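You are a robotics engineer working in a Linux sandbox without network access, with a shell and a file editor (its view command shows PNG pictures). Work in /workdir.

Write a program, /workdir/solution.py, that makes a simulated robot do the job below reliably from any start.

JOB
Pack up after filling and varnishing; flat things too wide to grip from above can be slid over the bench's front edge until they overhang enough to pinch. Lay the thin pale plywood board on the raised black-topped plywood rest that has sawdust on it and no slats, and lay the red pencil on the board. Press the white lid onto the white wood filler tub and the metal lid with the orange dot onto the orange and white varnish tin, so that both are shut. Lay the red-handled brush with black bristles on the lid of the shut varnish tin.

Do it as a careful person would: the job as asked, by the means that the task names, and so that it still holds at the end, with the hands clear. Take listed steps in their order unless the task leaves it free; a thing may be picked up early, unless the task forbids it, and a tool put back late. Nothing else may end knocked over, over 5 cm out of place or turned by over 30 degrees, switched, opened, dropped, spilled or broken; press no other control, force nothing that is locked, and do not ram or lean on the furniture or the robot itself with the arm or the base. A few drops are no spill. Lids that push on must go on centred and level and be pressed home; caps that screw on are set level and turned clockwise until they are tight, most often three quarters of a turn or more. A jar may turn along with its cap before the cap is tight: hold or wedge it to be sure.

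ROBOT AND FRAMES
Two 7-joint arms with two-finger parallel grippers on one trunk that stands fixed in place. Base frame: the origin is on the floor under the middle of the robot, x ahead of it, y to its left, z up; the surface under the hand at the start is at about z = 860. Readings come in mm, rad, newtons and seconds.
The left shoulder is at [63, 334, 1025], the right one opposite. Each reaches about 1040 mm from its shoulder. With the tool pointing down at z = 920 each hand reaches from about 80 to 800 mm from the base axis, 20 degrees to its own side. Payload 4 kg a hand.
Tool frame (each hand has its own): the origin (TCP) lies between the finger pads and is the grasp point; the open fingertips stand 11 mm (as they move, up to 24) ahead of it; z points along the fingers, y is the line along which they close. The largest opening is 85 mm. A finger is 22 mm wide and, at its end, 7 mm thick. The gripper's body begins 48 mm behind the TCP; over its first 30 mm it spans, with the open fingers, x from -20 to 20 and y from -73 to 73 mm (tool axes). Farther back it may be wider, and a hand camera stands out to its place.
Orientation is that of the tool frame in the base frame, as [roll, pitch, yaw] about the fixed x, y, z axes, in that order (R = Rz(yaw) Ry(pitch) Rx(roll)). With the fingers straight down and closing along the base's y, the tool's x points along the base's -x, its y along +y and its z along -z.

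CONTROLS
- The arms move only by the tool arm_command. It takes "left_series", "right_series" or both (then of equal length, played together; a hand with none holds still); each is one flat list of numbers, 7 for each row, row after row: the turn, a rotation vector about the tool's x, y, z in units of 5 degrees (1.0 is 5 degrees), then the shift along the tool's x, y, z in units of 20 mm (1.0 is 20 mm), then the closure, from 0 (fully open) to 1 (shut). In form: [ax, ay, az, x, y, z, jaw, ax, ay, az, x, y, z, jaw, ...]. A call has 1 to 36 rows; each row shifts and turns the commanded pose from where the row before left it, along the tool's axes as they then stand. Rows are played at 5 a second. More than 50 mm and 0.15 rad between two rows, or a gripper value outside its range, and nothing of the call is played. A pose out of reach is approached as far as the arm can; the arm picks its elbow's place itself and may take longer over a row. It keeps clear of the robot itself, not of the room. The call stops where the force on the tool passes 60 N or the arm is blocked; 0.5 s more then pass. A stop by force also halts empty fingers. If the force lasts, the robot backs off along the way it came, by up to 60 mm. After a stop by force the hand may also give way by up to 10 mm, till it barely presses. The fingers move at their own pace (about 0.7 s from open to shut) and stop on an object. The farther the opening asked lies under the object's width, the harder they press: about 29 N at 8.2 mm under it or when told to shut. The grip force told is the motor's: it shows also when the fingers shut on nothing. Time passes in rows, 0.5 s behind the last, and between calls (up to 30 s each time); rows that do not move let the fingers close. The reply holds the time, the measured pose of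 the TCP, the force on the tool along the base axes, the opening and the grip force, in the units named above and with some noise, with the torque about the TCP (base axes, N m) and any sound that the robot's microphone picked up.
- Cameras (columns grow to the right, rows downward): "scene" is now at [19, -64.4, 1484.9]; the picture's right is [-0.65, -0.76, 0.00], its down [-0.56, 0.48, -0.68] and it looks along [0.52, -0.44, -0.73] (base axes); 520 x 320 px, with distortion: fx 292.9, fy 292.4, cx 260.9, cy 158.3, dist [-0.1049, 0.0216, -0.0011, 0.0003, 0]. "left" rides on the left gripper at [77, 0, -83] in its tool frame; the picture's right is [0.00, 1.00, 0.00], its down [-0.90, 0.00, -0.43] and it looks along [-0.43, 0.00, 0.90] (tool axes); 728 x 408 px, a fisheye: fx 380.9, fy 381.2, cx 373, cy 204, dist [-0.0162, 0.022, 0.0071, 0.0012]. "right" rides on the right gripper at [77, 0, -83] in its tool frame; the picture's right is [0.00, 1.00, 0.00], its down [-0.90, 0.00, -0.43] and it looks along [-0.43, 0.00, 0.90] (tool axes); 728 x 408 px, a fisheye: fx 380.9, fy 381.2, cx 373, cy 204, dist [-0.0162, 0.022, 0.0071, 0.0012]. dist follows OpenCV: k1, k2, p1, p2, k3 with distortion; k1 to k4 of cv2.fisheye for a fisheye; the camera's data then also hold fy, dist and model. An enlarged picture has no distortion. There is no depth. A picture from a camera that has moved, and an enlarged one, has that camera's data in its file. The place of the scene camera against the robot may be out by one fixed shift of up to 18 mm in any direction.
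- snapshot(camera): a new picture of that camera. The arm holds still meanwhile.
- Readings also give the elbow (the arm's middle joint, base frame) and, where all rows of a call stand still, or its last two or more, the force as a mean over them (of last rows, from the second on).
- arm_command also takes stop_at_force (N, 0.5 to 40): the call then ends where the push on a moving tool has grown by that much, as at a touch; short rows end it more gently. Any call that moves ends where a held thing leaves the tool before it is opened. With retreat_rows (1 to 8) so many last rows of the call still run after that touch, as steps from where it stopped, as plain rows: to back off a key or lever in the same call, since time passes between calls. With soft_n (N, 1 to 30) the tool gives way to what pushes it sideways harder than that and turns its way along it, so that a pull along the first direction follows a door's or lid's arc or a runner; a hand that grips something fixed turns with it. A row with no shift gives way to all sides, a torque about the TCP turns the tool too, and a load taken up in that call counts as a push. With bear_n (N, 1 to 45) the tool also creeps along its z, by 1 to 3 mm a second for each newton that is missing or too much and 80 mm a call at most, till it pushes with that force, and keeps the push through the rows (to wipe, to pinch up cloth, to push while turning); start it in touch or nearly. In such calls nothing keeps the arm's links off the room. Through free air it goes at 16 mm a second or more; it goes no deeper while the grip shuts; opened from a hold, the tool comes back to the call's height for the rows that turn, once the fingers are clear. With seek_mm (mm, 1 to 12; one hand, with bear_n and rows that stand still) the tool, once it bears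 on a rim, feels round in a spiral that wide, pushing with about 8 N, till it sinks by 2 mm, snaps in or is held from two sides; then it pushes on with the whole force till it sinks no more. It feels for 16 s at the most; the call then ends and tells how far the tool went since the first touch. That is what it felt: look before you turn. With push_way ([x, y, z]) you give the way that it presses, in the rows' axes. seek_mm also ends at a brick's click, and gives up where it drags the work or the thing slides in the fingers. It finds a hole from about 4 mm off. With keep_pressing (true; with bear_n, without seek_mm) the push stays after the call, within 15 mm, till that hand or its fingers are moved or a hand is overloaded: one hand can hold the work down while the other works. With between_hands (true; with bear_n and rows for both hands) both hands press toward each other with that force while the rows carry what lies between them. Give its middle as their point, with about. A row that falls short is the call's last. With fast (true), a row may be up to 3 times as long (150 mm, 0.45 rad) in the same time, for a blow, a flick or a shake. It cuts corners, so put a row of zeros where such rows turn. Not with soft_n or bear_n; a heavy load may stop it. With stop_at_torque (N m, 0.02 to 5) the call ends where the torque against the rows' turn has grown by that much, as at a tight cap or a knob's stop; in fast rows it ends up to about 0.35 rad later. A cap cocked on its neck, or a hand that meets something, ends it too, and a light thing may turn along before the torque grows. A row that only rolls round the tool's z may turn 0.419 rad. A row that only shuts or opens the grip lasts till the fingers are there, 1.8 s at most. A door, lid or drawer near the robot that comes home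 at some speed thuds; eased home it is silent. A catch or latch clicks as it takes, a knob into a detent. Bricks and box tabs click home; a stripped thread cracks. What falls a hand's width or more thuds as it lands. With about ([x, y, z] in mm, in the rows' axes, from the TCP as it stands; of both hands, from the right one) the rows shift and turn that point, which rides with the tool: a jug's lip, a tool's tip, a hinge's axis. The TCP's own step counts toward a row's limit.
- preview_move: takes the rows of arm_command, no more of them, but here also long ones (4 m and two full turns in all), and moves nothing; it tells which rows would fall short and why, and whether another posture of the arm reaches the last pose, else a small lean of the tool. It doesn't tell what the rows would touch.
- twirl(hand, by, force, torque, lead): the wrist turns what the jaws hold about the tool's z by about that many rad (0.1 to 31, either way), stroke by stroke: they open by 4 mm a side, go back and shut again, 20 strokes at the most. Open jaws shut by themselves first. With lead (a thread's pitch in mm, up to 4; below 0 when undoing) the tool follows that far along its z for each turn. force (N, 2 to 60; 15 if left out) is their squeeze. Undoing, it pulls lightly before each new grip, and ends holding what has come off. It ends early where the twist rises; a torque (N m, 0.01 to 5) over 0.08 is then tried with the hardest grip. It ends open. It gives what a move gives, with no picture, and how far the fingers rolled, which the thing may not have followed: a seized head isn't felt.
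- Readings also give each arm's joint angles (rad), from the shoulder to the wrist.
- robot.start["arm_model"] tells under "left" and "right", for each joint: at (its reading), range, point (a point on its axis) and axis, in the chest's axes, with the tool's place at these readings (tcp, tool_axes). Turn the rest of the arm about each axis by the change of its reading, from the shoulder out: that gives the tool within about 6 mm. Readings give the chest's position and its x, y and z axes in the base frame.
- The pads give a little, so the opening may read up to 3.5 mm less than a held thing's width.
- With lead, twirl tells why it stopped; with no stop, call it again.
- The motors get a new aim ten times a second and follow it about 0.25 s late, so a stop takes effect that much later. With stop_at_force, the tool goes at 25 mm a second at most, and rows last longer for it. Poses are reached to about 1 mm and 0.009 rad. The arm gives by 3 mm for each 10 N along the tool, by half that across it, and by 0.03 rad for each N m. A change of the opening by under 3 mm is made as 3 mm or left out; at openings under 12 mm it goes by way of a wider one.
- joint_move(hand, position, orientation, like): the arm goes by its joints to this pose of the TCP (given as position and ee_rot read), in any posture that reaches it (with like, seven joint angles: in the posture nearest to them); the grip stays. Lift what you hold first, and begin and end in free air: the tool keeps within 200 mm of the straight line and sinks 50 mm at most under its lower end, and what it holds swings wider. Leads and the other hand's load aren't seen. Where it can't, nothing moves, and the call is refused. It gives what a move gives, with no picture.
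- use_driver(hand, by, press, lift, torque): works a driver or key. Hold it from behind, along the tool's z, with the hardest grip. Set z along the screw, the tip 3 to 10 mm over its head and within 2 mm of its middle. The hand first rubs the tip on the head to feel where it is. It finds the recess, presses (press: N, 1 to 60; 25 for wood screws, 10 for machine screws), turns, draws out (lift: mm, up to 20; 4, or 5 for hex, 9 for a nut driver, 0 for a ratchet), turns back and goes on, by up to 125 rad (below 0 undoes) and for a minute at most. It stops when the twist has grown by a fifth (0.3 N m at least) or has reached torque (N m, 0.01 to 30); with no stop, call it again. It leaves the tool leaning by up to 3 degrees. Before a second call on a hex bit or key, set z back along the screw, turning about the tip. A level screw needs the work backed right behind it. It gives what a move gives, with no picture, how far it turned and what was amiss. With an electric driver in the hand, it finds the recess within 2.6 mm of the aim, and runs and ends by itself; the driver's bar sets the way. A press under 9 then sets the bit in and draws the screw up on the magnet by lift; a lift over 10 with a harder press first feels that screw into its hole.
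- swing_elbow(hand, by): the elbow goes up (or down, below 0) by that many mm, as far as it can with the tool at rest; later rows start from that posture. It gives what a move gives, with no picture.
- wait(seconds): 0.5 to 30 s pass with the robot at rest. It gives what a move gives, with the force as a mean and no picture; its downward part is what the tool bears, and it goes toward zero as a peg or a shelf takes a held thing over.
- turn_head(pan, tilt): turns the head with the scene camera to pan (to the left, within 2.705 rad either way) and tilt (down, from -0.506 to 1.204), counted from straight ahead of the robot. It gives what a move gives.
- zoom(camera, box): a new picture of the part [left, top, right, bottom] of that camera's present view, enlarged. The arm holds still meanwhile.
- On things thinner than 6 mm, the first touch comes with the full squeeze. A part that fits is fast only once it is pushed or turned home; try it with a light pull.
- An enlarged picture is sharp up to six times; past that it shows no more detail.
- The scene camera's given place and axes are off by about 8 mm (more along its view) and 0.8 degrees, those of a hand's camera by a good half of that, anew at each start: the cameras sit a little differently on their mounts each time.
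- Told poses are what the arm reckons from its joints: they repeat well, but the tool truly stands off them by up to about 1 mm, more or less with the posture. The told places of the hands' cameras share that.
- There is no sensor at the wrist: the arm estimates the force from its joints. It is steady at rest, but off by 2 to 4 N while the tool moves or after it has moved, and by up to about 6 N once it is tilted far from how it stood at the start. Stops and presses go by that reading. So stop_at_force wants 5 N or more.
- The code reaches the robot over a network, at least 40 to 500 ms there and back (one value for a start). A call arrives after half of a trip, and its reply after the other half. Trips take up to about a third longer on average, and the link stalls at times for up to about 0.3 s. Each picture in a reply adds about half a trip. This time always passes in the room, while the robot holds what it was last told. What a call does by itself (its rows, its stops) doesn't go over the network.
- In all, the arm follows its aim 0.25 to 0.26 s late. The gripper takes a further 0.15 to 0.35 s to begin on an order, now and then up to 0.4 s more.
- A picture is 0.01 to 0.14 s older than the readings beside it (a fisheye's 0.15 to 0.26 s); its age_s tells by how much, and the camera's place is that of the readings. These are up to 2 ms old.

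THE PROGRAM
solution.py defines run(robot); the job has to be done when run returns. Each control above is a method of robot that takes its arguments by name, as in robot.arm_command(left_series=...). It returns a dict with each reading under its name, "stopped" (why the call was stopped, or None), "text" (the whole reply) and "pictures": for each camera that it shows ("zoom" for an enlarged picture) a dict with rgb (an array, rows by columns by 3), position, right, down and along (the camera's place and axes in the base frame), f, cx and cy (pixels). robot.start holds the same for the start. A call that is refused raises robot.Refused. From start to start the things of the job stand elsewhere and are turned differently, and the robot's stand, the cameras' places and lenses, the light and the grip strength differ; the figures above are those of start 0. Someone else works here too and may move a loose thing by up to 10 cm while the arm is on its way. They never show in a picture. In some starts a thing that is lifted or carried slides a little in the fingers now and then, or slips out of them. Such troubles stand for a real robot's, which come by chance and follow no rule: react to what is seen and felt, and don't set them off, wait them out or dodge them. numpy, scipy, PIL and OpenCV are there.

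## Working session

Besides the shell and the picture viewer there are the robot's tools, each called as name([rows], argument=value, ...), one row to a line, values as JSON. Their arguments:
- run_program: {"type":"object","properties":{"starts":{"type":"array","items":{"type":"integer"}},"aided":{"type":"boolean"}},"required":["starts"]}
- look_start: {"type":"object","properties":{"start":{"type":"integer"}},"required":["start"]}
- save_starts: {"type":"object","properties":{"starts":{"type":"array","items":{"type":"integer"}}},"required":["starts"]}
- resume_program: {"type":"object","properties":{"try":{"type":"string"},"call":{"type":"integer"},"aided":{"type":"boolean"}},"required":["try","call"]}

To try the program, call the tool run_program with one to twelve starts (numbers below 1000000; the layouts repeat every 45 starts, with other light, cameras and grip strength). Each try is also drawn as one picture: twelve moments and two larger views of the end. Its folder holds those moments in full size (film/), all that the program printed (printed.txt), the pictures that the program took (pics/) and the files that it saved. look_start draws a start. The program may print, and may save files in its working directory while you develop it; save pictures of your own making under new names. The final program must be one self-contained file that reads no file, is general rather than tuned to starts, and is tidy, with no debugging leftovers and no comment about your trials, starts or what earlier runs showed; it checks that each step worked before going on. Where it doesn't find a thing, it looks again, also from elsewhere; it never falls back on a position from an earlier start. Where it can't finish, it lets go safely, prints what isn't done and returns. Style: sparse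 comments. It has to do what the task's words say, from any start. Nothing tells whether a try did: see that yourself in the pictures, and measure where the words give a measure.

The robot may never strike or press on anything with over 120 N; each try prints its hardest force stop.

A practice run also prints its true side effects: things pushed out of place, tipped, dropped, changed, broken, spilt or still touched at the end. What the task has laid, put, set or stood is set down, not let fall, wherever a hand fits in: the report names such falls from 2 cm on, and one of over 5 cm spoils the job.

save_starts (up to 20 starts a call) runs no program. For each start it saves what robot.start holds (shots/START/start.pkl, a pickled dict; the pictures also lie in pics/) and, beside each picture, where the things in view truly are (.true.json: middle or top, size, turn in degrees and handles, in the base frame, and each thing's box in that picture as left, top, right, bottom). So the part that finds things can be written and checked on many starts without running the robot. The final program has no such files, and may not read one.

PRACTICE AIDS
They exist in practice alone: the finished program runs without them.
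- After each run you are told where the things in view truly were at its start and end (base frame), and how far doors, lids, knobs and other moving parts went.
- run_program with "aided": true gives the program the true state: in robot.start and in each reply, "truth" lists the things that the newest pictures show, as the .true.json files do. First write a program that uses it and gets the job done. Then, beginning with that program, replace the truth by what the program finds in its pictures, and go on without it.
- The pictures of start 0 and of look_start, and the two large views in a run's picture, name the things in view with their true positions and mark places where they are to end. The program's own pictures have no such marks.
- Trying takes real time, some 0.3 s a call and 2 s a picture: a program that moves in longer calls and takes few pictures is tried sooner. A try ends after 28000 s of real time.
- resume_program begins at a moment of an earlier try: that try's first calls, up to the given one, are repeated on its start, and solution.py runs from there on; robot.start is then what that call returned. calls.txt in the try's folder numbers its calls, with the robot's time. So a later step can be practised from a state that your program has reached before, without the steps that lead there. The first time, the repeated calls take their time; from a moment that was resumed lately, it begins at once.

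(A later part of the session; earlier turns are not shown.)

run_program(starts=[138,172,162,139,142,143,152,154,155,159,165,179], aided=true)

```text
start 138: the program crashed; ended at 767 s after 451 calls; force stops 0; side effects: none; picture: runs/027_start138/film.png
truly, at the start (base frame, mm): plywood shim middle [554.0, 112.0, 864.0], turned -90.0 degrees; left plywood rest top [460.0, 380.0, 970.0], turned -90.0 degrees; wood filler tub middle [710.0, -87.0, 917.0], turned -52.0 degrees; wood varnish tin middle [768.0, -247.0, 918.0], turned -163.0 degrees; glue brush middle [544.0, -302.0, 867.0], turned 81.0 degrees; lid middle [410.0, -220.0, 862.0], turned -90.0 degrees; pencil middle [542.0, -90.0, 864.0], turned 147.0 degrees; spare clamp pad middle [575.0, 237.0, 974.0], turned -65.0 degrees; filler tub lid middle [410.0, -50.0, 865.0], turned -90.0 degrees
truly, at the end (base frame, mm): plywood shim middle [465.0, 369.0, 974.0], turned -94.0 degrees; left plywood rest top [460.0, 380.0, 970.0], turned -90.0 degrees; wood filler tub middle [711.0, -87.0, 917.0], turned -51.0 degrees; wood varnish tin middle [759.0, -207.0, 928.0], turned -159.0 degrees; glue brush middle [544.0, -302.0, 867.0], turned 81.0 degrees; lid middle [750.0, -211.0, 988.0], turned -71.0 degrees; pencil middle [472.0, 368.0, 983.0], turned 177.0 degrees; filler tub lid middle [711.0, -87.0, 972.0], turned -91.0 degrees; vacuum nozzle middle [880.0, -105.0, 887.0], turned -90.0 degrees; vacuum hose middle [990.0, -95.0, 917.0]; grey shop rag middle [798.0, 84.0, 874.0], its own corners [[724.0, 145.0, 880.0], [777.0, 85.0, 861.0], [835.0, -2.0, 861.0], [874.0, 118.0, 872.0]], 40% lying open; steel lacing needle middle [679.0, -568.0, 863.0], turned 90.0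 degrees; sanded pine slat middle [550.0, -605.0, 980.0], turned -90.0 degrees; rough cut pine slat middle [526.0, -604.0, 1020.0], turned -90.0 degrees; sanded pine slat middle [508.0, -603.0, 980.0], turned -90.0 degrees
truly, parts that move: toolbox latch turns from 0 (shut) to 100 (open) degrees: 0 at the start, 0 to 0 on the way, 0 at the end; toolbox handle turns from 0 (shut) to 90 (open) degrees: -0 at the start, -0 to -0 on the way, -0 at the end; toolbox lid turns from 0 (shut) to 105 (open) degrees: -0 at the start, -0 to -0 on the way, -0 at the end; bar clamp jaw slides from -16 (shut) to 227 (open) mm: -0.6 at the start, -0.6 to -0.6 on the way, -0.6 at the end; bar clamp screw handle turns from -180 (shut) to 1440 (open) degrees: 0 at the start, 0 to 0 on the way, 0 at the end; bar clamp screw handle turns from -180 (shut) to 1440 (open) degrees: 0 at the start, 0 to 0 on the way, 0 at the end; bar clamp screw handle turns from -180 (shut) to 1440 (open) degrees: 0 at the start, 0 to 0 on the way, 0 at the end; bar clamp jaw slides from -10 (shut) to 230 (open) mm: -0.6 at the start, -0.6 to -0.6 on the way, -0.6 at the end
ABORT pot tipped

start 172: the program ran to its end; ended at 867 s after 493 calls; force stops 0; side effects: none; picture: runs/027_start172/film.png
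truly, at the start (base frame, mm): plywood shim middle [604.0, 62.0, 864.0], turned -90.0 degrees; left plywood rest top [510.0, 330.0, 970.0], turned -90.0 degrees; wood filler tub middle [774.0, -109.0, 917.0], turned 161.0 degrees; wood varnish tin middle [790.0, -248.0, 918.0], turned -156.0 degrees; glue brush middle [540.0, -349.0, 867.0], turned -3.0 degrees; lid middle [460.0, -270.0, 862.0], turned -90.0 degrees; pencil middle [384.0, -53.0, 864.0], turned 90.0 degrees; filler tub lid middle [460.0, -100.0, 865.0], turned -90.0 degrees; spare clamp pad middle [625.0, 187.0, 974.0], turned -65.0 degrees
truly, at the end (base frame, mm): plywood shim middle [512.0, 326.0, 974.0], turned -57.0 degrees; left plywood rest top [510.0, 330.0, 970.0], turned -90.0 degrees; wood filler tub middle [774.0, -109.0, 917.0], turned 160.0 degrees; wood varnish tin middle [790.0, -248.0, 918.0], turned -156.0 degrees; glue brush middle [786.0, -249.0, 988.0], turned -12.0 degrees; lid middle [790.0, -248.0, 979.0], turned -92.0 degrees; pencil middle [515.0, 325.0, 983.0], turned -147.0 degrees; sanded pine slat middle [434.0, -652.0, 980.0], turned -90.0 degrees; sanded pine slat middle [463.0, -652.0, 1000.0], turned -90.0 degrees; rough cut pine slat middle [493.0, -658.0, 1020.0], turned -90.0 degrees
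truly, parts that move: toolbox latch turns from 0 (shut) to 100 (open) degrees: 0 at the start, 0 to 0 on the way, 0 at the end; toolbox handle turns from 0 (shut) to 90 (open) degrees: -0 at the start, -0 to -0 on the way, -0 at the end; blue spray bottle trigger turns from 0 (shut) to 22 (open) degrees: -0 at the start, -0 to -0 on the way, -0 at the end; toolbox lid turns from 0 (shut) to 105 (open) degrees: -0 at the start, -0 to -0 on the way, -0 at the end; bar clamp jaw slides from -16 (shut) to 227 (open) mm: -0.6 at the start, -0.6 to -0.6 on the way, -0.6 at the end; bar clamp jaw slides from -10 (shut) to 230 (open) mm: -0.6 at the start, -0.6 to -0.6 on the way, -0.6 at the end; bar clamp screw handle turns from -180 (shut) to 1440 (open) degrees: 0 at the start, 0 to 0 on the way, 0 at the end; bar clamp screw handle turns from -180 (shut) to 1440 (open) degrees: 0 at the start, 0 to 0 on the way, 0 at the end

start 162: the program ran to its end; ended at 744 s after 553 calls; force stops 0; side effects: none; picture: runs/027_start162/film.png
truly, at the start (base frame, mm): plywood shim middle [554.0, 62.0, 864.0], turned -90.0 degrees; left plywood rest top [460.0, 330.0, 970.0], turned -90.0 degrees; wood filler tub middle [609.0, -114.0, 917.0], turned 88.0 degrees; wood varnish tin middle [738.0, -217.0, 918.0], turned -83.0 degrees; glue brush middle [566.0, -346.0, 867.0], turned -90.0 degrees; lid middle [410.0, -270.0, 862.0], turned -90.0 degrees; pencil middle [540.0, -110.0, 864.0], turned -90.0 degrees; spare clamp pad middle [575.0, 188.0, 974.0], turned -65.0 degrees; filler tub lid middle [410.0, -100.0, 865.0], turned -90.0 degrees; white pail middle [680.0, 228.0, 903.0], turned -90.0 degrees; sanded pine slat middle [414.0, -652.0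, 1000.0], turned -90.0 degrees; rough cut pine slat middle [443.0, -658.0, 1020.0], turned -90.0 degrees; rough cut pine slat middle [485.0, -654.0, 1020.0], turned -90.0 degrees
truly, at the end (base frame, mm): plywood shim middle [461.0, 319.0, 974.0], turned -57.0 degrees; left plywood rest top [460.0, 330.0, 970.0], turned -90.0 degrees; wood filler tub middle [648.0, -176.0, 917.0], turned 130.0 degrees; wood varnish tin middle [738.0, -217.0, 918.0], turned -83.0 degrees; glue brush middle [566.0, -346.0, 867.0], turned -90.0 degrees; lid middle [410.0, -270.0, 862.0], turned -90.0 degrees; pencil middle [456.0, 316.0, 983.0], turned 32.0 degrees; sanded pine slat middle [384.0, -652.0, 980.0], turned -90.0 degrees; sanded pine slat middle [414.0, -652.0, 1000.0], turned -90.0 degrees; rough cut pine slat middle [443.0, -658.0, 1020.0], turned -90.0 degrees; sanded pine slat middle [426.0, -655.0, 980.0], turned -90.0 degrees; sanded pine slat middle [455.0, -661.0, 1000.0], turned -90.0 degrees; rough cut pine slat middle [485.0, -654.0, 1020.0], turned -90.0 degrees; sanded pine slat middle [467.0, -652.0, 980.0], turned -90.0 degrees
truly, parts that move: toolbox latch turns from 0 (shut) to 100 (open) degrees: 0 at the start, 0 to 0 on the way, 0 at the end; toolbox handle turns from 0 (shut) to 90 (open) degrees: -0 at the start, -0 to -0 on the way, -0 at the end; blue spray bottle trigger turns from 0 (shut) to 22 (open) degrees: -0 at the start, -0 to -0 on the way, -0 at the end; toolbox lid turns from 0 (shut) to 105 (open) degrees: -0 at the start, -0 to -0 on the way, -0 at the end; bar clamp screw handle turns from -180 (shut) to 1440 (open) degrees: 0 at the start, 0 to 0 on the way, 0 at the end; bar clamp screw handle turns from -180 (shut) to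 1440 (open) degrees: 0 at the start, 0 to 0 on the way, 0 at the end; bar clamp jaw slides from -10 (shut) to 230 (open) mm: -0.6 at the start, -0.6 to -0.6 on the way, -0.6 at the end; bar clamp jaw slides from -16 (shut) to 227 (open) mm: -0.6 at the start, -0.6 to -0.6 on the way, -0.6 at the end
Not done: shut the filler tub, shut the varnish tin, lay the brush on the tin (the white lid is no longer where it was seen).

start 139: the program ran to its end; ended at 620 s after 433 calls; force stops 0; side effects: none; picture: runs/027_start139/film.png
truly, at the start (base frame, mm): plywood shim middle [604.0, 62.0, 864.0], turned -90.0 degrees; left plywood rest top [510.0, 330.0, 970.0], turned -90.0 degrees; wood filler tub middle [633.0, -137.0, 917.0], turned -141.0 degrees; wood varnish tin middle [742.0, -411.0, 918.0], turned 85.0 degrees; glue brush middle [595.0, -318.0, 867.0], turned -96.0 degrees; lid middle [460.0, -270.0, 862.0], turned -90.0 degrees; pencil middle [457.0, -196.0, 864.0], turned 172.0 degrees; filler tub lid middle [460.0, -100.0, 865.0], turned -90.0 degrees; spare clamp pad middle [625.0, 187.0, 974.0], turned -65.0 degrees; sanded pine slat middle [463.0, -652.0, 1000.0], turned -90.0 degrees; sanded pine slat middle [434.0, -652.0, 980.0], turned -90.0 degrees; rough cut pine slat middle [493.0, -658.0, 1020.0], turned -90.0 degrees; sanded pine slat middle [475.0, -656.0, 980.0], turned -90.0 degrees; rough cut pine slat middle [534.0, -654.0, 1020.0], turned -90.0 degrees; sanded pine slat middle [505.0, -661.0, 1000.0], turned -90.0 degrees; sanded pine slat middle [517.0, -652.0, 980.0], turned -90.0 degrees
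truly, at the end (base frame, mm): plywood shim middle [513.0, 329.0, 974.0], turned -58.0 degrees; left plywood rest top [510.0, 330.0, 970.0], turned -90.0 degrees; wood filler tub middle [633.0, -137.0, 917.0], turned -141.0 degrees; wood varnish tin middle [742.0, -411.0, 918.0], turned 85.0 degrees; glue brush middle [595.0, -318.0, 867.0], turned -96.0 degrees; lid middle [460.0, -270.0, 862.0], turned -90.0 degrees; pencil middle [517.0, 331.0, 983.0], turned -148.0 degrees; sanded pine slat middle [434.0, -652.0, 980.0], turned -90.0 degrees; sanded pine slat middle [463.0, -652.0, 1000.0], turned -90.0 degrees; rough cut pine slat middle [493.0, -658.0, 1020.0], turned -90.0 degrees
truly, parts that move: toolbox latch turns from 0 (shut) to 100 (open) degrees: 0 at the start, 0 to 0 on the way, 0 at the end; blue spray bottle trigger turns from 0 (shut) to 22 (open) degrees: -0 at the start, -0 to -0 on the way, -0 at the end; toolbox handle turns from 0 (shut) to 90 (open) degrees: -0 at the start, -0 to -0 on the way, -0 at the end; toolbox lid turns from 0 (shut) to 105 (open) degrees: -0 at the start, -0 to -0 on the way, -0 at the end; white spray bottle trigger turns from 0 (shut) to 22 (open) degrees: -0 at the start, -0 to -0 on the way, -0 at the end; bar clamp jaw slides from -16 (shut) to 227 (open) mm: -0.6 at the start, -0.6 to -0.6 on the way, -0.6 at the end; bar clamp jaw slides from -10 (shut) to 230 (open) mm: -0.6 at the start, -0.6 to -0.6 on the way, -0.6 at the end; bar clamp screw handle turns from -180 (shut) to 1440 (open) degrees: 0 at the start, 0 to 0 on the way, 0 at the end
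Not done: shut the filler tub, shut the varnish tin, lay the brush on the tin (the white lid is no longer where it was seen).

start 142: the program ran to its end; ended at 1005 s after 487 calls; force stops 0; side effects: none; picture: runs/027_start142/film.png
truly, at the start (base frame, mm): plywood shim middle [554.0, 62.0, 864.0], turned -90.0 degrees; left plywood rest top [460.0, 330.0, 970.0], turned -90.0 degrees; wood filler tub middle [709.0, -128.0, 917.0], turned -88.0 degrees; wood varnish tin middle [756.0, -394.0, 918.0], turned -141.0 degrees; glue brush middle [704.0, -210.0, 867.0], turned -4.0 degrees; lid middle [410.0, -270.0, 862.0], turned -90.0 degrees; pencil middle [580.0, -166.0, 864.0], turned 80.0 degrees; spare clamp pad middle [575.0, 187.0, 974.0], turned -65.0 degrees; filler tub lid middle [410.0, -100.0, 865.0], turned -90.0 degrees; white pail middle [680.0, 228.0, 903.0], turned -90.0 degrees
truly, at the end (base frame, mm): plywood shim middle [461.0, 322.0, 974.0], turned -58.0 degrees; left plywood rest top [460.0, 330.0, 970.0], turned -90.0 degrees; wood filler tub middle [711.0, -129.0, 917.0], turned -89.0 degrees; wood varnish tin middle [756.0, -394.0, 918.0], turned -141.0 degrees; glue brush middle [751.0, -393.0, 988.0], turned -15.0 degrees; lid middle [756.0, -394.0, 979.0], turned -89.0 degrees; pencil middle [454.0, 318.0, 983.0], turned 34.0 degrees; sanded pine slat middle [384.0, -652.0, 980.0], turned -90.0 degrees; sanded pine slat middle [413.0, -652.0, 1000.0], turned -90.0 degrees; rough cut pine slat middle [443.0, -658.0, 1020.0], turned -90.0 degrees; sanded pine slat middle [425.0, -656.0, 980.0], turned -90.0 degrees; sanded pine slat middle [455.0, -661.0, 1000.0], turned -90.0 degrees; rough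 cut pine slat middle [484.0, -654.0, 1020.0], turned -90.0 degrees; sanded pine slat middle [467.0, -652.0, 980.0], turned -90.0 degrees
truly, parts that move: toolbox latch turns from 0 (shut) to 100 (open) degrees: 0 at the start, 0 to 0 on the way, 0 at the end; blue spray bottle trigger turns from 0 (shut) to 22 (open) degrees: -0 at the start, -0 to -0 on the way, -0 at the end; toolbox handle turns from 0 (shut) to 90 (open) degrees: -0 at the start, -0 to -0 on the way, -0 at the end; toolbox lid turns from 0 (shut) to 105 (open) degrees: -0 at the start, -0 to -0 on the way, -0 at the end; bar clamp jaw slides from -16 (shut) to 227 (open) mm: -0.6 at the start, -0.6 to -0.6 on the way, -0.6 at the end; bar clamp jaw slides from -10 (shut) to 230 (open) mm: -0.6 at the start, -0.6 to -0.6 on the way, -0.6 at the end; bar clamp screw handle turns from -180 (shut) to 1440 (open) degrees: 0 at the start, 0 to 0 on the way, 0 at the end; bar clamp screw handle turns from -180 (shut) to 1440 (open) degrees: 0 at the start, 0 to 0 on the way, 0 at the end

start 143: the program ran to its end; ended at 665 s after 419 calls; force stops 0; side effects: none; picture: runs/027_start143/film.png
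truly, at the start (base frame, mm): plywood shim middle [604.0, 12.0, 864.0], turned -90.0 degrees; left plywood rest top [510.0, 280.0, 970.0], turned -90.0 degrees; wood filler tub middle [725.0, -240.0, 917.0], turned -147.0 degrees; wood varnish tin middle [741.0, -553.0, 918.0], turned -97.0 degrees; glue brush middle [774.0, -356.0, 867.0], turned -15.0 degrees; lid middle [460.0, -320.0, 862.0], turned -90.0 degrees; pencil middle [588.0, -147.0, 864.0], turned 129.0 degrees; spare clamp pad middle [625.0, 137.0, 974.0], turned -65.0 degrees; filler tub lid middle [460.0, -150.0, 865.0], turned -90.0 degrees; sanded pine slat middle [463.0, -702.0, 1000.0], turned -90.0 degrees; sanded pine slat middle [434.0, -702.0, 980.0], turned -90.0 degrees
truly, at the end (base frame, mm): plywood shim middle [510.0, 278.0, 974.0], turned -57.0 degrees; left plywood rest top [510.0, 280.0, 970.0], turned -90.0 degrees; wood filler tub middle [725.0, -240.0, 917.0], turned -147.0 degrees; wood varnish tin middle [741.0, -553.0, 918.0], turned -97.0 degrees; glue brush middle [737.0, -547.0, 987.0], turned -26.0 degrees; lid middle [740.0, -550.0, 979.0], turned -119.0 degrees; pencil middle [515.0, 282.0, 983.0], turned -146.0 degrees; sanded pine slat middle [434.0, -702.0, 980.0], turned -90.0 degrees; sanded pine slat middle [463.0, -702.0, 1000.0], turned -90.0 degrees; rough cut pine slat middle [493.0, -708.0, 1020.0], turned -90.0 degrees; sanded pine slat middle [475.0, -706.0, 980.0], turned -90.0 degrees
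truly, parts that move: toolbox latch turns from 0 (shut) to 100 (open) degrees: 0 at the start, 0 to 0 on the way, 0 at the end; toolbox handle turns from 0 (shut) to 90 (open) degrees: -0 at the start, -0 to -0 on the way, -0 at the end; blue spray bottle trigger turns from 0 (shut) to 22 (open) degrees: -0 at the start, -0 to -0 on the way, -0 at the end; white spray bottle trigger turns from 0 (shut) to 22 (open) degrees: -0 at the start, -0 to -0 on the way, -0 at the end; toolbox lid turns from 0 (shut) to 105 (open) degrees: -0 at the start, -0 to -0 on the way, -0 at the end; bar clamp jaw slides from -16 (shut) to 227 (open) mm: -0.6 at the start, -0.6 to -0.6 on the way, -0.6 at the end; bar clamp jaw slides from -10 (shut) to 230 (open) mm: -0.6 at the start, -0.6 to -0.6 on the way, -0.6 at the end; bar clamp screw handle turns from -180 (shut) to 1440 (open) degrees: 0 at the start, 0 to 0 on the way, 0 at the end

start 152: the program ran to its end; ended at 716 s after 420 calls; force stops 0; side effects: none; picture: runs/027_start152/film.png
truly, at the start (base frame, mm): plywood shim middle [654.0, 112.0, 864.0], turned -90.0 degrees; left plywood rest top [560.0, 380.0, 970.0], turned -90.0 degrees; wood filler tub middle [677.0, -48.0, 917.0], turned -130.0 degrees; wood varnish tin middle [846.0, -451.0, 918.0], turned -1.0 degrees; glue brush middle [596.0, -326.0, 867.0], turned 11.0 degrees; lid middle [510.0, -220.0, 862.0], turned -90.0 degrees; pencil middle [712.0, -155.0, 864.0], turned -1.0 degrees; filler tub lid middle [510.0, -50.0, 865.0], turned -90.0 degrees; spare clamp pad middle [675.0, 238.0, 974.0], turned -65.0 degrees
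truly, at the end (base frame, mm): plywood shim middle [566.0, 375.0, 974.0], turned -59.0 degrees; left plywood rest top [560.0, 380.0, 970.0], turned -90.0 degrees; wood filler tub middle [678.0, -49.0, 917.0], turned -130.0 degrees; wood varnish tin middle [846.0, -451.0, 918.0], turned -1.0 degrees; glue brush middle [840.0, -451.0, 988.0], turned 0.0 degrees; lid middle [846.0, -451.0, 979.0], turned -99.0 degrees; pencil middle [563.0, 372.0, 983.0], turned 31.0 degrees
truly, parts that move: bar clamp jaw slides from -16 (shut) to 227 (open) mm: -0.6 at the start, -0.6 to -0.6 on the way, -0.6 at the end; bar clamp jaw slides from -10 (shut) to 230 (open) mm: -0.6 at the start, -0.6 to -0.6 on the way, -0.6 at the end; toolbox latch turns from 0 (shut) to 100 (open) degrees: 0 at the start, 0 to 0 on the way, 0 at the end; white spray bottle trigger turns from 0 (shut) to 22 (open) degrees: -0 at the start, -0 to -0 on the way, -0 at the end; blue spray bottle trigger turns from 0 (shut) to 22 (open) degrees: -0 at the start, -0 to -0 on the way, -0 at the end; toolbox handle turns from 0 (shut) to 90 (open) degrees: -0 at the start, -0 to -0 on the way, -0 at the end; bar clamp screw handle turns from -180 (shut) to 1440 (open) degrees: 0 at the start, 0 to 0 on the way, 0 at the end; toolbox lid turns from 0 (shut) to 105 (open) degrees: -0 at the start, -0 to -0 on the way, -0 at the end

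start 154: the program ran to its end; ended at 768 s after 461 calls; force stops 0; side effects: none; picture: runs/027_start154/film.png
truly, at the start (base frame, mm): plywood shim middle [654.0, 62.0, 864.0], turned -90.0 degrees; left plywood rest top [560.0, 330.0, 970.0], turned -90.0 degrees; wood filler tub middle [732.0, -80.0, 917.0], turned 6.0 degrees; wood varnish tin middle [722.0, -360.0, 918.0], turned 78.0 degrees; glue brush middle [864.0, -230.0, 867.0], turned -85.0 degrees; lid middle [510.0, -270.0, 862.0], turned -90.0 degrees; pencil middle [588.0, -159.0, 864.0], turned 95.0 degrees; filler tub lid middle [510.0, -100.0, 865.0], turned -90.0 degrees; spare clamp pad middle [675.0, 187.0, 974.0], turned -65.0 degrees
truly, at the end (base frame, mm): plywood shim middle [563.0, 326.0, 974.0], turned -59.0 degrees; left plywood rest top [560.0, 330.0, 970.0], turned -90.0 degrees; wood filler tub middle [733.0, -80.0, 917.0], turned 6.0 degrees; wood varnish tin middle [722.0, -360.0, 918.0], turned 78.0 degrees; glue brush middle [711.0, -356.0, 987.0], turned -4.0 degrees; lid middle [719.0, -357.0, 979.0], turned -109.0 degrees; pencil middle [568.0, 331.0, 983.0], turned -148.0 degrees
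truly, parts that move: bar clamp jaw slides from -16 (shut) to 227 (open) mm: -0.6 at the start, -0.6 to -0.6 on the way, -0.6 at the end; bar clamp jaw slides from -10 (shut) to 230 (open) mm: -0.6 at the start, -0.6 to -0.6 on the way, -0.6 at the end; toolbox latch turns from 0 (shut) to 100 (open) degrees: 0 at the start, 0 to 0 on the way, 0 at the end; toolbox handle turns from 0 (shut) to 90 (open) degrees: -0 at the start, -0 to -0 on the way, -0 at the end; bar clamp screw handle turns from -180 (shut) to 1440 (open) degrees: 0 at the start, 0 to 0 on the way, 0 at the end; toolbox lid turns from 0 (shut) to 105 (open) degrees: -0 at the start, -0 to -0 on the way, -0 at the end; top drawer slides from 0 (shut) to 380 (open) mm: 0 at the start, 0 to 0 on the way, 0 at the end; bar clamp screw handle turns from -180 (shut) to 1440 (open) degrees: 0 at the start, 0 to 0 on the way, 0 at the end

start 155: the program ran to its end; ended at 783 s after 462 calls; force stops 0; side effects: none; picture: runs/027_start155/film.png
truly, at the start (base frame, mm): plywood shim middle [604.0, 12.0, 864.0], turned -90.0 degrees; left plywood rest top [510.0, 280.0, 970.0], turned -90.0 degrees; wood filler tub middle [743.0, -201.0, 917.0], turned -139.0 degrees; wood varnish tin middle [791.0, -552.0, 918.0], turned 113.0 degrees; glue brush middle [632.0, -389.0, 867.0], turned 166.0 degrees; lid middle [460.0, -320.0, 862.0], turned -90.0 degrees; pencil middle [604.0, -238.0, 864.0], turned 132.0 degrees; sanded pine slat middle [463.0, -702.0, 1000.0], turned -90.0 degrees; rough cut pine slat middle [493.0, -708.0, 1020.0], turned -90.0 degrees; spare clamp pad middle [625.0, 137.0, 974.0], turned -65.0 degrees; rough cut pine slat middle [534.0, -704.0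, 1020.0], turned -90.0 degrees; sanded pine slat middle [434.0, -702.0, 980.0], turned -90.0 degrees; sanded pine slat middle [505.0, -711.0, 1000.0], turned -90.0 degrees; sanded pine slat middle [475.0, -706.0, 980.0], turned -90.0 degrees; sanded pine slat middle [517.0, -702.0, 980.0], turned -90.0 degrees; rough cut pine slat middle [576.0, -704.0, 1020.0], turned -90.0 degrees
truly, at the end (base frame, mm): plywood shim middle [513.0, 270.0, 974.0], turned -57.0 degrees; left plywood rest top [510.0, 280.0, 970.0], turned -90.0 degrees; wood filler tub middle [744.0, -202.0, 917.0], turned -140.0 degrees; wood varnish tin middle [791.0, -552.0, 918.0], turned 113.0 degrees; glue brush middle [793.0, -552.0, 987.0], turned 156.0 degrees; lid middle [789.0, -551.0, 979.0], turned -98.0 degrees; pencil middle [518.0, 272.0, 983.0], turned -148.0 degrees; sanded pine slat middle [434.0, -702.0, 980.0], turned -90.0 degrees; sanded pine slat middle [463.0, -702.0, 1000.0], turned -90.0 degrees
truly, parts that move: toolbox latch turns from 0 (shut) to 100 (open) degrees: 0 at the start, 0 to 0 on the way, 0 at the end; toolbox handle turns from 0 (shut) to 90 (open) degrees: -0 at the start, -0 to -0 on the way, -0 at the end; white spray bottle trigger turns from 0 (shut) to 22 (open) degrees: -0 at the start, -0 to -0 on the way, -0 at the end; toolbox lid turns from 0 (shut) to 105 (open) degrees: -0 at the start, -0 to -0 on the way, -0 at the end; bar clamp jaw slides from -16 (shut) to 227 (open) mm: -0.6 at the start, -0.6 to -0.6 on the way, -0.6 at the end; bar clamp jaw slides from -10 (shut) to 230 (open) mm: -0.6 at the start, -0.6 to -0.6 on the way, -0.6 at the end; bar clamp screw handle turns from -180 (shut) to 1440 (open) degrees: 0 at the start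, 0 to 0 on the way, 0 at the end; blue spray bottle trigger turns from 0 (shut) to 22 (open) degrees: -0 at the start, -0 to -0 on the way, -0 at the end

start 159: the program ran to its end; ended at 877 s after 467 calls; force stops 0; side effects: none; picture: runs/027_start159/film.png
truly, at the start (base frame, mm): plywood shim middle [554.0, 112.0, 864.0], turned -90.0 degrees; left plywood rest top [460.0, 380.0, 970.0], turned -90.0 degrees; wood filler tub middle [695.0, -62.0, 917.0], turned -75.0 degrees; wood varnish tin middle [688.0, -266.0, 918.0], turned 49.0 degrees; glue brush middle [488.0, -134.0, 867.0], turned 177.0 degrees; lid middle [410.0, -220.0, 862.0], turned -90.0 degrees; pencil middle [550.0, -29.0, 864.0], turned -34.0 degrees; spare clamp pad middle [575.0, 238.0, 974.0], turned -65.0 degrees; filler tub lid middle [410.0, -50.0, 865.0], turned -90.0 degrees; white pail middle [680.0, 278.0, 903.0], turned -90.0 degrees; sanded pine slat middle [414.0, -602.0, 1000.0], turned -90.0 degrees; rough cut pine slat middle [443.0, -608.0, 1020.0], turned -90.0 degrees; rough cut pine slat middle [485.0, -604.0, 1020.0], turned -90.0 degrees; sanded pine slat middle [384.0, -602.0, 980.0], turned -90.0 degrees; sanded pine slat middle [426.0, -605.0, 980.0], turned -90.0 degrees; sanded pine slat middle [455.0, -611.0, 1000.0], turned -90.0 degrees
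truly, at the end (base frame, mm): plywood shim middle [462.0, 379.0, 974.0], turned -58.0 degrees; left plywood rest top [460.0, 380.0, 970.0], turned -90.0 degrees; wood filler tub middle [698.0, -62.0, 917.0], turned -74.0 degrees; wood varnish tin middle [688.0, -266.0, 918.0], turned 49.0 degrees; glue brush middle [690.0, -266.0, 987.0], turned 168.0 degrees; lid middle [684.0, -264.0, 979.0], turned -88.0 degrees; pencil middle [459.0, 377.0, 983.0], turned 31.0 degrees; sanded pine slat middle [384.0, -602.0, 980.0], turned -90.0 degrees; sanded pine slat middle [414.0, -602.0, 1000.0], turned -90.0 degrees; rough cut pine slat middle [443.0, -608.0, 1020.0], turned -90.0 degrees; sanded pine slat middle [426.0, -605.0, 980.0], turned -90.0 degrees; sanded pine slat middle [455.0, -611.0, 1000.0], turned -90.0 degrees; rough cut pine slat middle [485.0, -604.0, 1020.0], turned -90.0 degrees; sanded pine slat middle [467.0, -602.0, 980.0], turned -90.0 degrees
truly, parts that move: toolbox latch turns from 0 (shut) to 100 (open) degrees: 0 at the start, 0 to 0 on the way, 0 at the end; blue spray bottle trigger turns from 0 (shut) to 22 (open) degrees: -0 at the start, -0 to -0 on the way, -0 at the end; bar clamp jaw slides from -16 (shut) to 227 (open) mm: -0.6 at the start, -0.6 to -0.6 on the way, -0.6 at the end; toolbox handle turns from 0 (shut) to 90 (open) degrees: -0 at the start, -0 to -0 on the way, -0 at the end; toolbox lid turns from 0 (shut) to 105 (open) degrees: -0 at the start, -0 to -0 on the way, -0 at the end; bar clamp jaw slides from -10 (shut) to 230 (open) mm: -0.6 at the start, -0.6 to -0.6 on the way, -0.6 at the end; bar clamp screw handle turns from -180 (shut) to 1440 (open) degrees: 0 at the start, 0 to 0 on the way, 0 at the end

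start 165: the program ran to its end; ended at 758 s after 442 calls; force stops 0; side effects: none; picture: runs/027_start165/film.png
truly, at the start (base frame, mm): plywood shim middle [554.0, 12.0, 864.0], turned -90.0 degrees; left plywood rest top [460.0, 280.0, 970.0], turned -90.0 degrees; wood filler tub middle [635.0, -168.0, 917.0], turned 132.0 degrees; wood varnish tin middle [754.0, -424.0, 918.0], turned 24.0 degrees; glue brush middle [713.0, -319.0, 867.0], turned 0.0 degrees; lid middle [410.0, -320.0, 862.0], turned -90.0 degrees; pencil middle [540.0, -160.0, 864.0], turned -90.0 degrees; spare clamp pad middle [575.0, 138.0, 974.0], turned -65.0 degrees; filler tub lid middle [410.0, -150.0, 865.0], turned -90.0 degrees; rough cut pine slat middle [485.0, -704.0, 1020.0], turned -90.0 degrees; rough cut pine slat middle [443.0, -708.0, 1020.0], turned -90.0 degrees; sanded pine slat middle [414.0, -702.0, 1000.0], turned -90.0 degrees; rough cut pine slat middle [526.0, -704.0, 1020.0], turned -90.0 degrees; sanded pine slat middle [467.0, -702.0, 980.0], turned -90.0 degrees; sanded pine slat middle [455.0, -711.0, 1000.0], turned -90.0 degrees; white pail middle [680.0, 178.0, 903.0], turned -90.0 degrees
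truly, at the end (base frame, mm): plywood shim middle [458.0, 280.0, 974.0], turned -55.0 degrees; left plywood rest top [460.0, 280.0, 970.0], turned -90.0 degrees; wood filler tub middle [638.0, -168.0, 917.0], turned 132.0 degrees; wood varnish tin middle [754.0, -424.0, 918.0], turned 24.0 degrees; glue brush middle [749.0, -425.0, 987.0], turned -10.0 degrees; lid middle [752.0, -426.0, 979.0], turned -74.0 degrees; pencil middle [462.0, 284.0, 983.0], turned -144.0 degrees; sanded pine slat middle [384.0, -702.0, 980.0], turned -90.0 degrees; sanded pine slat middle [414.0, -702.0, 1000.0], turned -90.0 degrees; rough cut pine slat middle [443.0, -708.0, 1020.0], turned -90.0 degrees; sanded pine slat middle [426.0, -705.0, 980.0], turned -90.0 degrees; sanded pine slat middle [455.0, -711.0, 1000.0], turned -90.0 degrees; rough cut pine slat middle [485.0, -704.0, 1020.0], turned -90.0 degrees; sanded pine slat middle [467.0, -702.0, 980.0], turned -90.0 degrees
truly, parts that move: toolbox latch turns from 0 (shut) to 100 (open) degrees: 0 at the start, 0 to 0 on the way, 0 at the end; toolbox handle turns from 0 (shut) to 90 (open) degrees: -0 at the start, -0 to -0 on the way, -0 at the end; blue spray bottle trigger turns from 0 (shut) to 22 (open) degrees: -0 at the start, -0 to -0 on the way, -0 at the end; white spray bottle trigger turns from 0 (shut) to 22 (open) degrees: -0 at the start, -0 to -0 on the way, -0 at the end; toolbox lid turns from 0 (shut) to 105 (open) degrees: -0 at the start, -0 to -0 on the way, -0 at the end; bar clamp jaw slides from -16 (shut) to 227 (open) mm: -0.6 at the start, -0.6 to -0.6 on the way, -0.6 at the end; bar clamp jaw slides from -10 (shut) to 230 (open) mm: -0.6 at the start, -0.6 to -0.6 on the way, -0.6 at the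 end

start 179: the program ran to its end; ended at 909 s after 445 calls; force stops 0; side effects: none; picture: runs/027_start179/film.png
truly, at the start (base frame, mm): plywood shim middle [506.0, -348.0, 864.0], turned -134.0 degrees; left plywood rest top [629.0, -92.0, 970.0], turned -135.0 degrees; wood filler tub middle [385.0, -595.0, 917.0], turned 62.0 degrees; wood varnish tin middle [222.0, -764.0, 918.0], turned -136.0 degrees; glue brush middle [229.0, -583.0, 867.0], turned 32.0 degrees; lid middle [170.0, -481.0, 862.0], turned -135.0 degrees; pencil middle [513.0, -545.0, 864.0], turned 141.0 degrees; filler tub lid middle [290.0, -361.0, 865.0], turned -135.0 degrees; spare clamp pad middle [610.0, -274.0, 974.0], turned -110.0 degrees
truly, at the end (base frame, mm): plywood shim middle [629.0, -95.0, 974.0], turned -120.0 degrees; left plywood rest top [629.0, -92.0, 970.0], turned -135.0 degrees; wood filler tub middle [386.0, -597.0, 917.0], turned 62.0 degrees; wood varnish tin middle [222.0, -764.0, 918.0], turned -136.0 degrees; glue brush middle [219.0, -762.0, 987.0], turned 30.0 degrees; lid middle [223.0, -761.0, 979.0], turned -146.0 degrees; pencil middle [633.0, -99.0, 983.0], turned 150.0 degrees; sanded pine slat middle [-118.0, -732.0, 980.0], turned -135.0 degrees; sanded pine slat middle [-97.0, -753.0, 1000.0], turned -135.0 degrees; rough cut pine slat middle [-81.0, -779.0, 1020.0], turned -135.0 degrees; rough cut pine slat middle [-49.0, -805.0, 1020.0], turned -135.0 degrees; rough cut pine slat middle [-19.0, -834.0, 1020.0], turned -135.0 degrees
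truly, parts that move: bar clamp jaw slides from -10 (shut) to 230 (open) mm: -0.6 at the start, -0.6 to -0.6 on the way, -0.6 at the end; bar clamp jaw slides from -16 (shut) to 227 (open) mm: -0.6 at the start, -0.6 to -0.6 on the way, -0.6 at the end; blue spray bottle trigger turns from 0 (shut) to 22 (open) degrees: -0 at the start, -0 to -0 on the way, -0 at the end; bar clamp screw handle turns from -180 (shut) to 1440 (open) degrees: 0 at the start, 0 to 0 on the way, 0 at the end; toolbox latch turns from 0 (shut) to 100 (open) degrees: 0 at the start, 0 to 0 on the way, 0 at the end; bar clamp screw handle turns from -180 (shut) to 1440 (open) degrees: 0 at the start, 0 to 0 on the way, 0 at the end; bar clamp screw handle turns from -180 (shut) to 1440 (open) degrees: 0 at the start, 0 to 0 on the way, 0 at the end
```

```bash
cd /workdir; ls; wc -l src/*; cat /tmp/f0.txt /tmp/f1.txt | cut -c1-200 | tail -60; cat dev/show.sh
```

```text
dev
pics
runs
shots
solution.py
src
start0
      0 src/__pycache__
    141 src/a_kin.py
    173 src/b_world.py
    276 src/c_rig.py
    271 src/d_see.py
    250 src/e_look.py
    564 src/f_job.py
   1675 total
0 28s h69 reac:r0.6/-10e1 pick:r0.2/0w8 reac:l0.6/-30e4 cent:l0.1/90 reac:r2.3/-40e2 cent:r0.5/38 pick:r0.1/0w39
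2 19s h87 reac:r1.4/-20e-2 pick:r0.3/17w8 reac:r1.1/-40e1 cent:r0.3/0 reac:r1.0/-50e1 cent:r0.2/38 pick:r0.4/17w18
4 18s h66 reac:r0.8/-10e1 pick:l0.7/0w8 reac:l0.5/0e1 cent:l0.2/90 reac:r1.1/-40e2 cent:r0.4/38 pick:r0.3/17w39
6 15s h70 reac:r0.7/-10e1 pick:l0.8/46w8 reac:l0.4/0e1 cent:l0.1/90 reac:r0.7/-40e2 cent:r0.1/38 pick:r0.4/32w39
8 23s h70 reac:r0.9/-20e1 pick:l0.2/17w8 reac:l0.5/0e1 cent:l0.1/90 reac:r1.4/-40e2 cent:r0.7/56 pick:r0.7/32w39
10 13s h74 reac:r0.8/0e1 pick:l0.6/0w8 reac:l0.6/10e1 cent:l0.1/90 reac:r0.7/-40e1 cent:r0.1/38 pick:r0.2/17w39
12 23s h88 reac:r1.5/-30e-2 pick:r0.2/17w8 reac:r1.1/-50e1 cent:r0.3/90 reac:l1.2/-50e1 cent:l0.4/56 pick:r0.3/0w39
14 24s h88 reac:r1.5/-20e-2 pick:l0.2/0w8 reac:r1.0/-30e1 cent:r0.3/0 reac:r1.2/-50e1 cent:r0.6/38 pick:r0.1/0w39
16 18s h68 reac:r0.6/0e1 pick:l0.3/17w8 reac:l0.5/10e1 cent:l0.2/90 reac:l0.4/-10e1 cent:l0.1/38 PICK_! pick:r2.6/32w39 pick:r0.3/32w39
18 19s h81 reac:r0.7/-10e1 pick:r0.7/32w8 reac:l0.6/0e1 cent:l0.1/90 reac:r0.7/-40e2 cent:r0.1/38 pick:r0.3/32w39
20 19s h78 reac:r1.0/-10e1 pick:l0.4/32w8 reac:l0.6/0e1 cent:l0.1/90 reac:r1.3/-50e2 cent:r0.5/38 pick:r0.3/17w39
22 64s h112 reac:r1.9/-10e-2 pick:l0.3/0w8 reac:r1.7/-40e1 cent:r0.3/90 reac:r1.2/-50e1 cent:r0.2/38 PICK_! PICK_! drag:r1.3/0 pick:r0.1/0w39
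24 22s h94 reac:r1.4/-20e-2 pick:l0.1/0w8 reac:r0.9/-30e1 cent:r0.2/90 reac:r0.9/-50e1 cent:r0.2/38 pick:r0.1/0w39
26 17s h79 reac:r0.7/-10e1 pick:l0.3/0w8 reac:l0.6/0e1 cent:l0.1/90 reac:r0.9/-40e1 cent:r0.2/38 pick:r0.3/17w39
28 17s h94 reac:r1.4/-20e-2 pick:l0.3/0w8 reac:r1.1/-30e1 cent:r0.2/90 reac:r1.1/-50e1 cent:r0.2/38 pick:r0.3/17w39
30 23s h99 reac:r1.2/-20e-2 pick:r0.7/32w8 reac:r1.0/-40e1 cent:r0.1/90 reac:r1.3/-50e1 cent:r0.1/38 pick:r0.4/17w18
32 16s h76 reac:r0.9/-10e1 pick:l0.4/32w8 reac:l0.6/0e1 cent:l0.1/90 reac:r0.9/-40e2 cent:r0.1/38 pick:r0.4/17w39
34 20s h89 reac:r1.0/-10e1 pick:r0.7/32w8 reac:l0.6/0e1 cent:l0.1/90 reac:r1.2/-50e2 cent:r0.2/38 pick:r1.1/32w23
36 28s h92 reac:r0.9/0e1 pick:l0.6/32w8 reac:l0.7/10e1 cent:l0.2/90 reac:l0.6/-10e1 cent:l0.1/38 PICK_! PICK_! drag:l0.9/17 pick:r0.4/17w39
38 23s h73 reac:r0.7/-10e1 pick:l0.4/32w8 reac:l0.4/-10e1 cent:l0.1/90 reac:l0.9/-30e2 cent:l0.3/56 pick:r0.4/17w18
40 15s h68 reac:r0.7/-10e1 pick:l0.6/46w8 reac:l0.4/0e1 cent:l0.1/90 reac:r0.7/-40e2 cent:r0.1/38 pick:r0.5/46w39
42 18s h86 reac:r1.4/-20e-2 pick:l0.4/0w8 reac:r1.1/-30e1 cent:r0.3/0 reac:r0.9/-50e1 cent:r0.1/38 pick:r0.4/0w39
44 24s h70 reac:r0.6/0e1 pick:r0.1/0w8 reac:l0.7/-40e4 cent:l0.1/90 drag:r0.8/32 reac:r3.1/-50e3 cent:r0.9/38 pick:r0.1/0w39
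1 19s h80 reac:r0.8/-10e1 pick:l0.4/17w8 reac:l0.7/0e1 cent:l0.1/90 reac:l0.6/-20e1 cent:l0.2/38 pick:r1.6/0w23
3 24s h90 reac:r1.5/-20e-2 pick:l0.2/0w8 reac:r0.9/-30e1 cent:r0.2/90 reac:r1.0/-50e1 cent:r0.2/38 pick:r0.3/17w39
5 39s h76 reac:r1.0/40e4 pick:l0.5/17w8 reac:l0.5/10e1 cent:l0.1/90 reac:l0.4/0e1 cent:l0.1/38 PICK_! PICK_! drag:l1.0/46 pick:l0.3/17w39
7 20s h102 reac:r1.4/-20e-2 pick:l0.4/17w8 reac:r1.1/-30e1 cent:r0.2/90 reac:r1.0/-50e1 cent:r0.1/38 pick:r0.6/17w23
9 17s h71 reac:r0.7/0e1 pick:l1.1/32w8 reac:l0.5/10e1 cent:l0.1/90 reac:r0.7/-40e1 cent:r0.1/38 pick:r0.4/32w39
11 24s h97 reac:r1.4/-20e-2 pick:l0.6/17w8 reac:r1.1/-30e1 cent:r0.3/0 reac:r2.1/-50e1 cent:r0.6/38 pick:r0.7/0w23
13 20s h77 reac:r0.7/-10e1 pick:l0.3/17w8 reac:l0.6/0e1 cent:l0.1/90 reac:r1.2/-40e2 cent:r0.4/38 pick:r0.3/17w39
15 16s h107 reac:r1.3/-20e-2 pick:l0.2/17w8 reac:r1.1/-30e1 cent:r0.1/90 reac:r0.9/-50e1 cent:r0.2/38 pick:l2.3/46w23
17 30s h71 reac:r0.5/0e1 pick:l0.9/46w8 reac:l0.5/10e1 cent:l0.2/90 reac:r1.3/-40e2 cent:r0.3/38 PICK_! PICK_! pick:r0.4/32w39
19 23s h73 reac:r0.7/-10e1 pick:l0.5/17w8 reac:l0.4/0e1 cent:l0.1/90 reac:r0.7/-40e2 cent:r0.1/38 PICK_! PICK_! drag:r1.5/32 pick:r0.3/17w39
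21 20s h97 reac:r1.4/-20e-2 pick:l0.4/0w8 reac:r1.1/-30e1 cent:r0.2/90 reac:r1.0/-50e1 cent:r0.1/38 pick:r0.3/17w39
23 26s h68 reac:r0.6/0e1 pick:l0.9/46w8 reac:l0.5/10e1 cent:l0.1/90 reac:r0.7/-30e2 cent:r0.1/38 PICK_! PICK_! drag:r0.9/17 pick:r0.4/32w39
25 25s h98 reac:r1.6/-10e-2 pick:l0.6/32w8 reac:r1.2/-30e1 cent:r0.3/0 reac:r1.6/-50e1 cent:r0.9/38 pick:r0.3/0w39
27 27s h97 reac:r1.4/-20e-2 pick:l1.0/32w8 reac:r1.1/-30e1 cent:r0.2/90 reac:r2.1/-50e2 cent:r0.2/38 pick:r0.3/17w39
29 23s h96 reac:r1.6/-20e-2 pick:l0.2/0w8 reac:r1.0/-30e1 cent:r0.1/90 reac:r0.8/-50e1 cent:r0.2/38 pick:r0.2/0w39
31 28s h90 reac:r1.3/-20e-2 pick:r0.3/17w8 reac:r1.0/-40e1 cent:r0.3/0 reac:r1.7/-50e1 cent:r0.1/38 pick:r0.2/17w39
33 14s h70 reac:r0.6/-10e1 pick:l0.3/17w8 reac:l0.4/0e1 cent:l0.1/90 reac:r0.7/-40e2 cent:r0.1/38 pick:r2.0/46w39
35 27s h115 reac:r1.4/-20e-2 pick:l0.2/0w8 reac:r1.1/-30e1 cent:r0.3/0 reac:l2.8/-20e1 cent:r1.0/38 pick:r0.3/17w39
37 18s h74 pick:r0.6/0w8 reac:r0.8/-10e1 pick:l0.3/17w8 reac:l0.5/0e1 cent:l0.1/90 reac:r0.8/-40e2 cent:r0.1/38 pick:r1.3/32w18
39 19s h71 reac:r0.7/-10e1 pick:l0.9/46w8 reac:l0.4/0e1 cent:l0.1/90 reac:r0.8/-40e2 cent:r0.1/38 pick:r0.9/46w23
41 25s h91 reac:r1.3/-20e-2 pick:r0.3/17w8 reac:r0.9/-40e1 cent:r0.3/0 reac:r1.5/-50e1 cent:r0.1/38 pick:r0.3/17w39
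43 23s h107 reac:r1.4/-20e-2 pick:l0.3/17w8 reac:r1.0/-30e1 cent:r0.1/90 reac:r0.9/-50e1 cent:r0.1/38 pick:r0.3/17w39
# show.sh rundir from-pattern lines
grep -v "begin \. *$\|has_moved <\|has_moved False\|^>* find\|^<* find\|w 8[45]\.[0-9] *$" /workdir/runs/$1/out.txt | awk "/$2/{f=1} f" | sed 's/the force on the tool changed b/TOUCH/; s/  */ /g; s/ q\[.*//; s/score //; s/share //' | cut -c1-150 | head -$3wc: src/__pycache__: Is a directory
```

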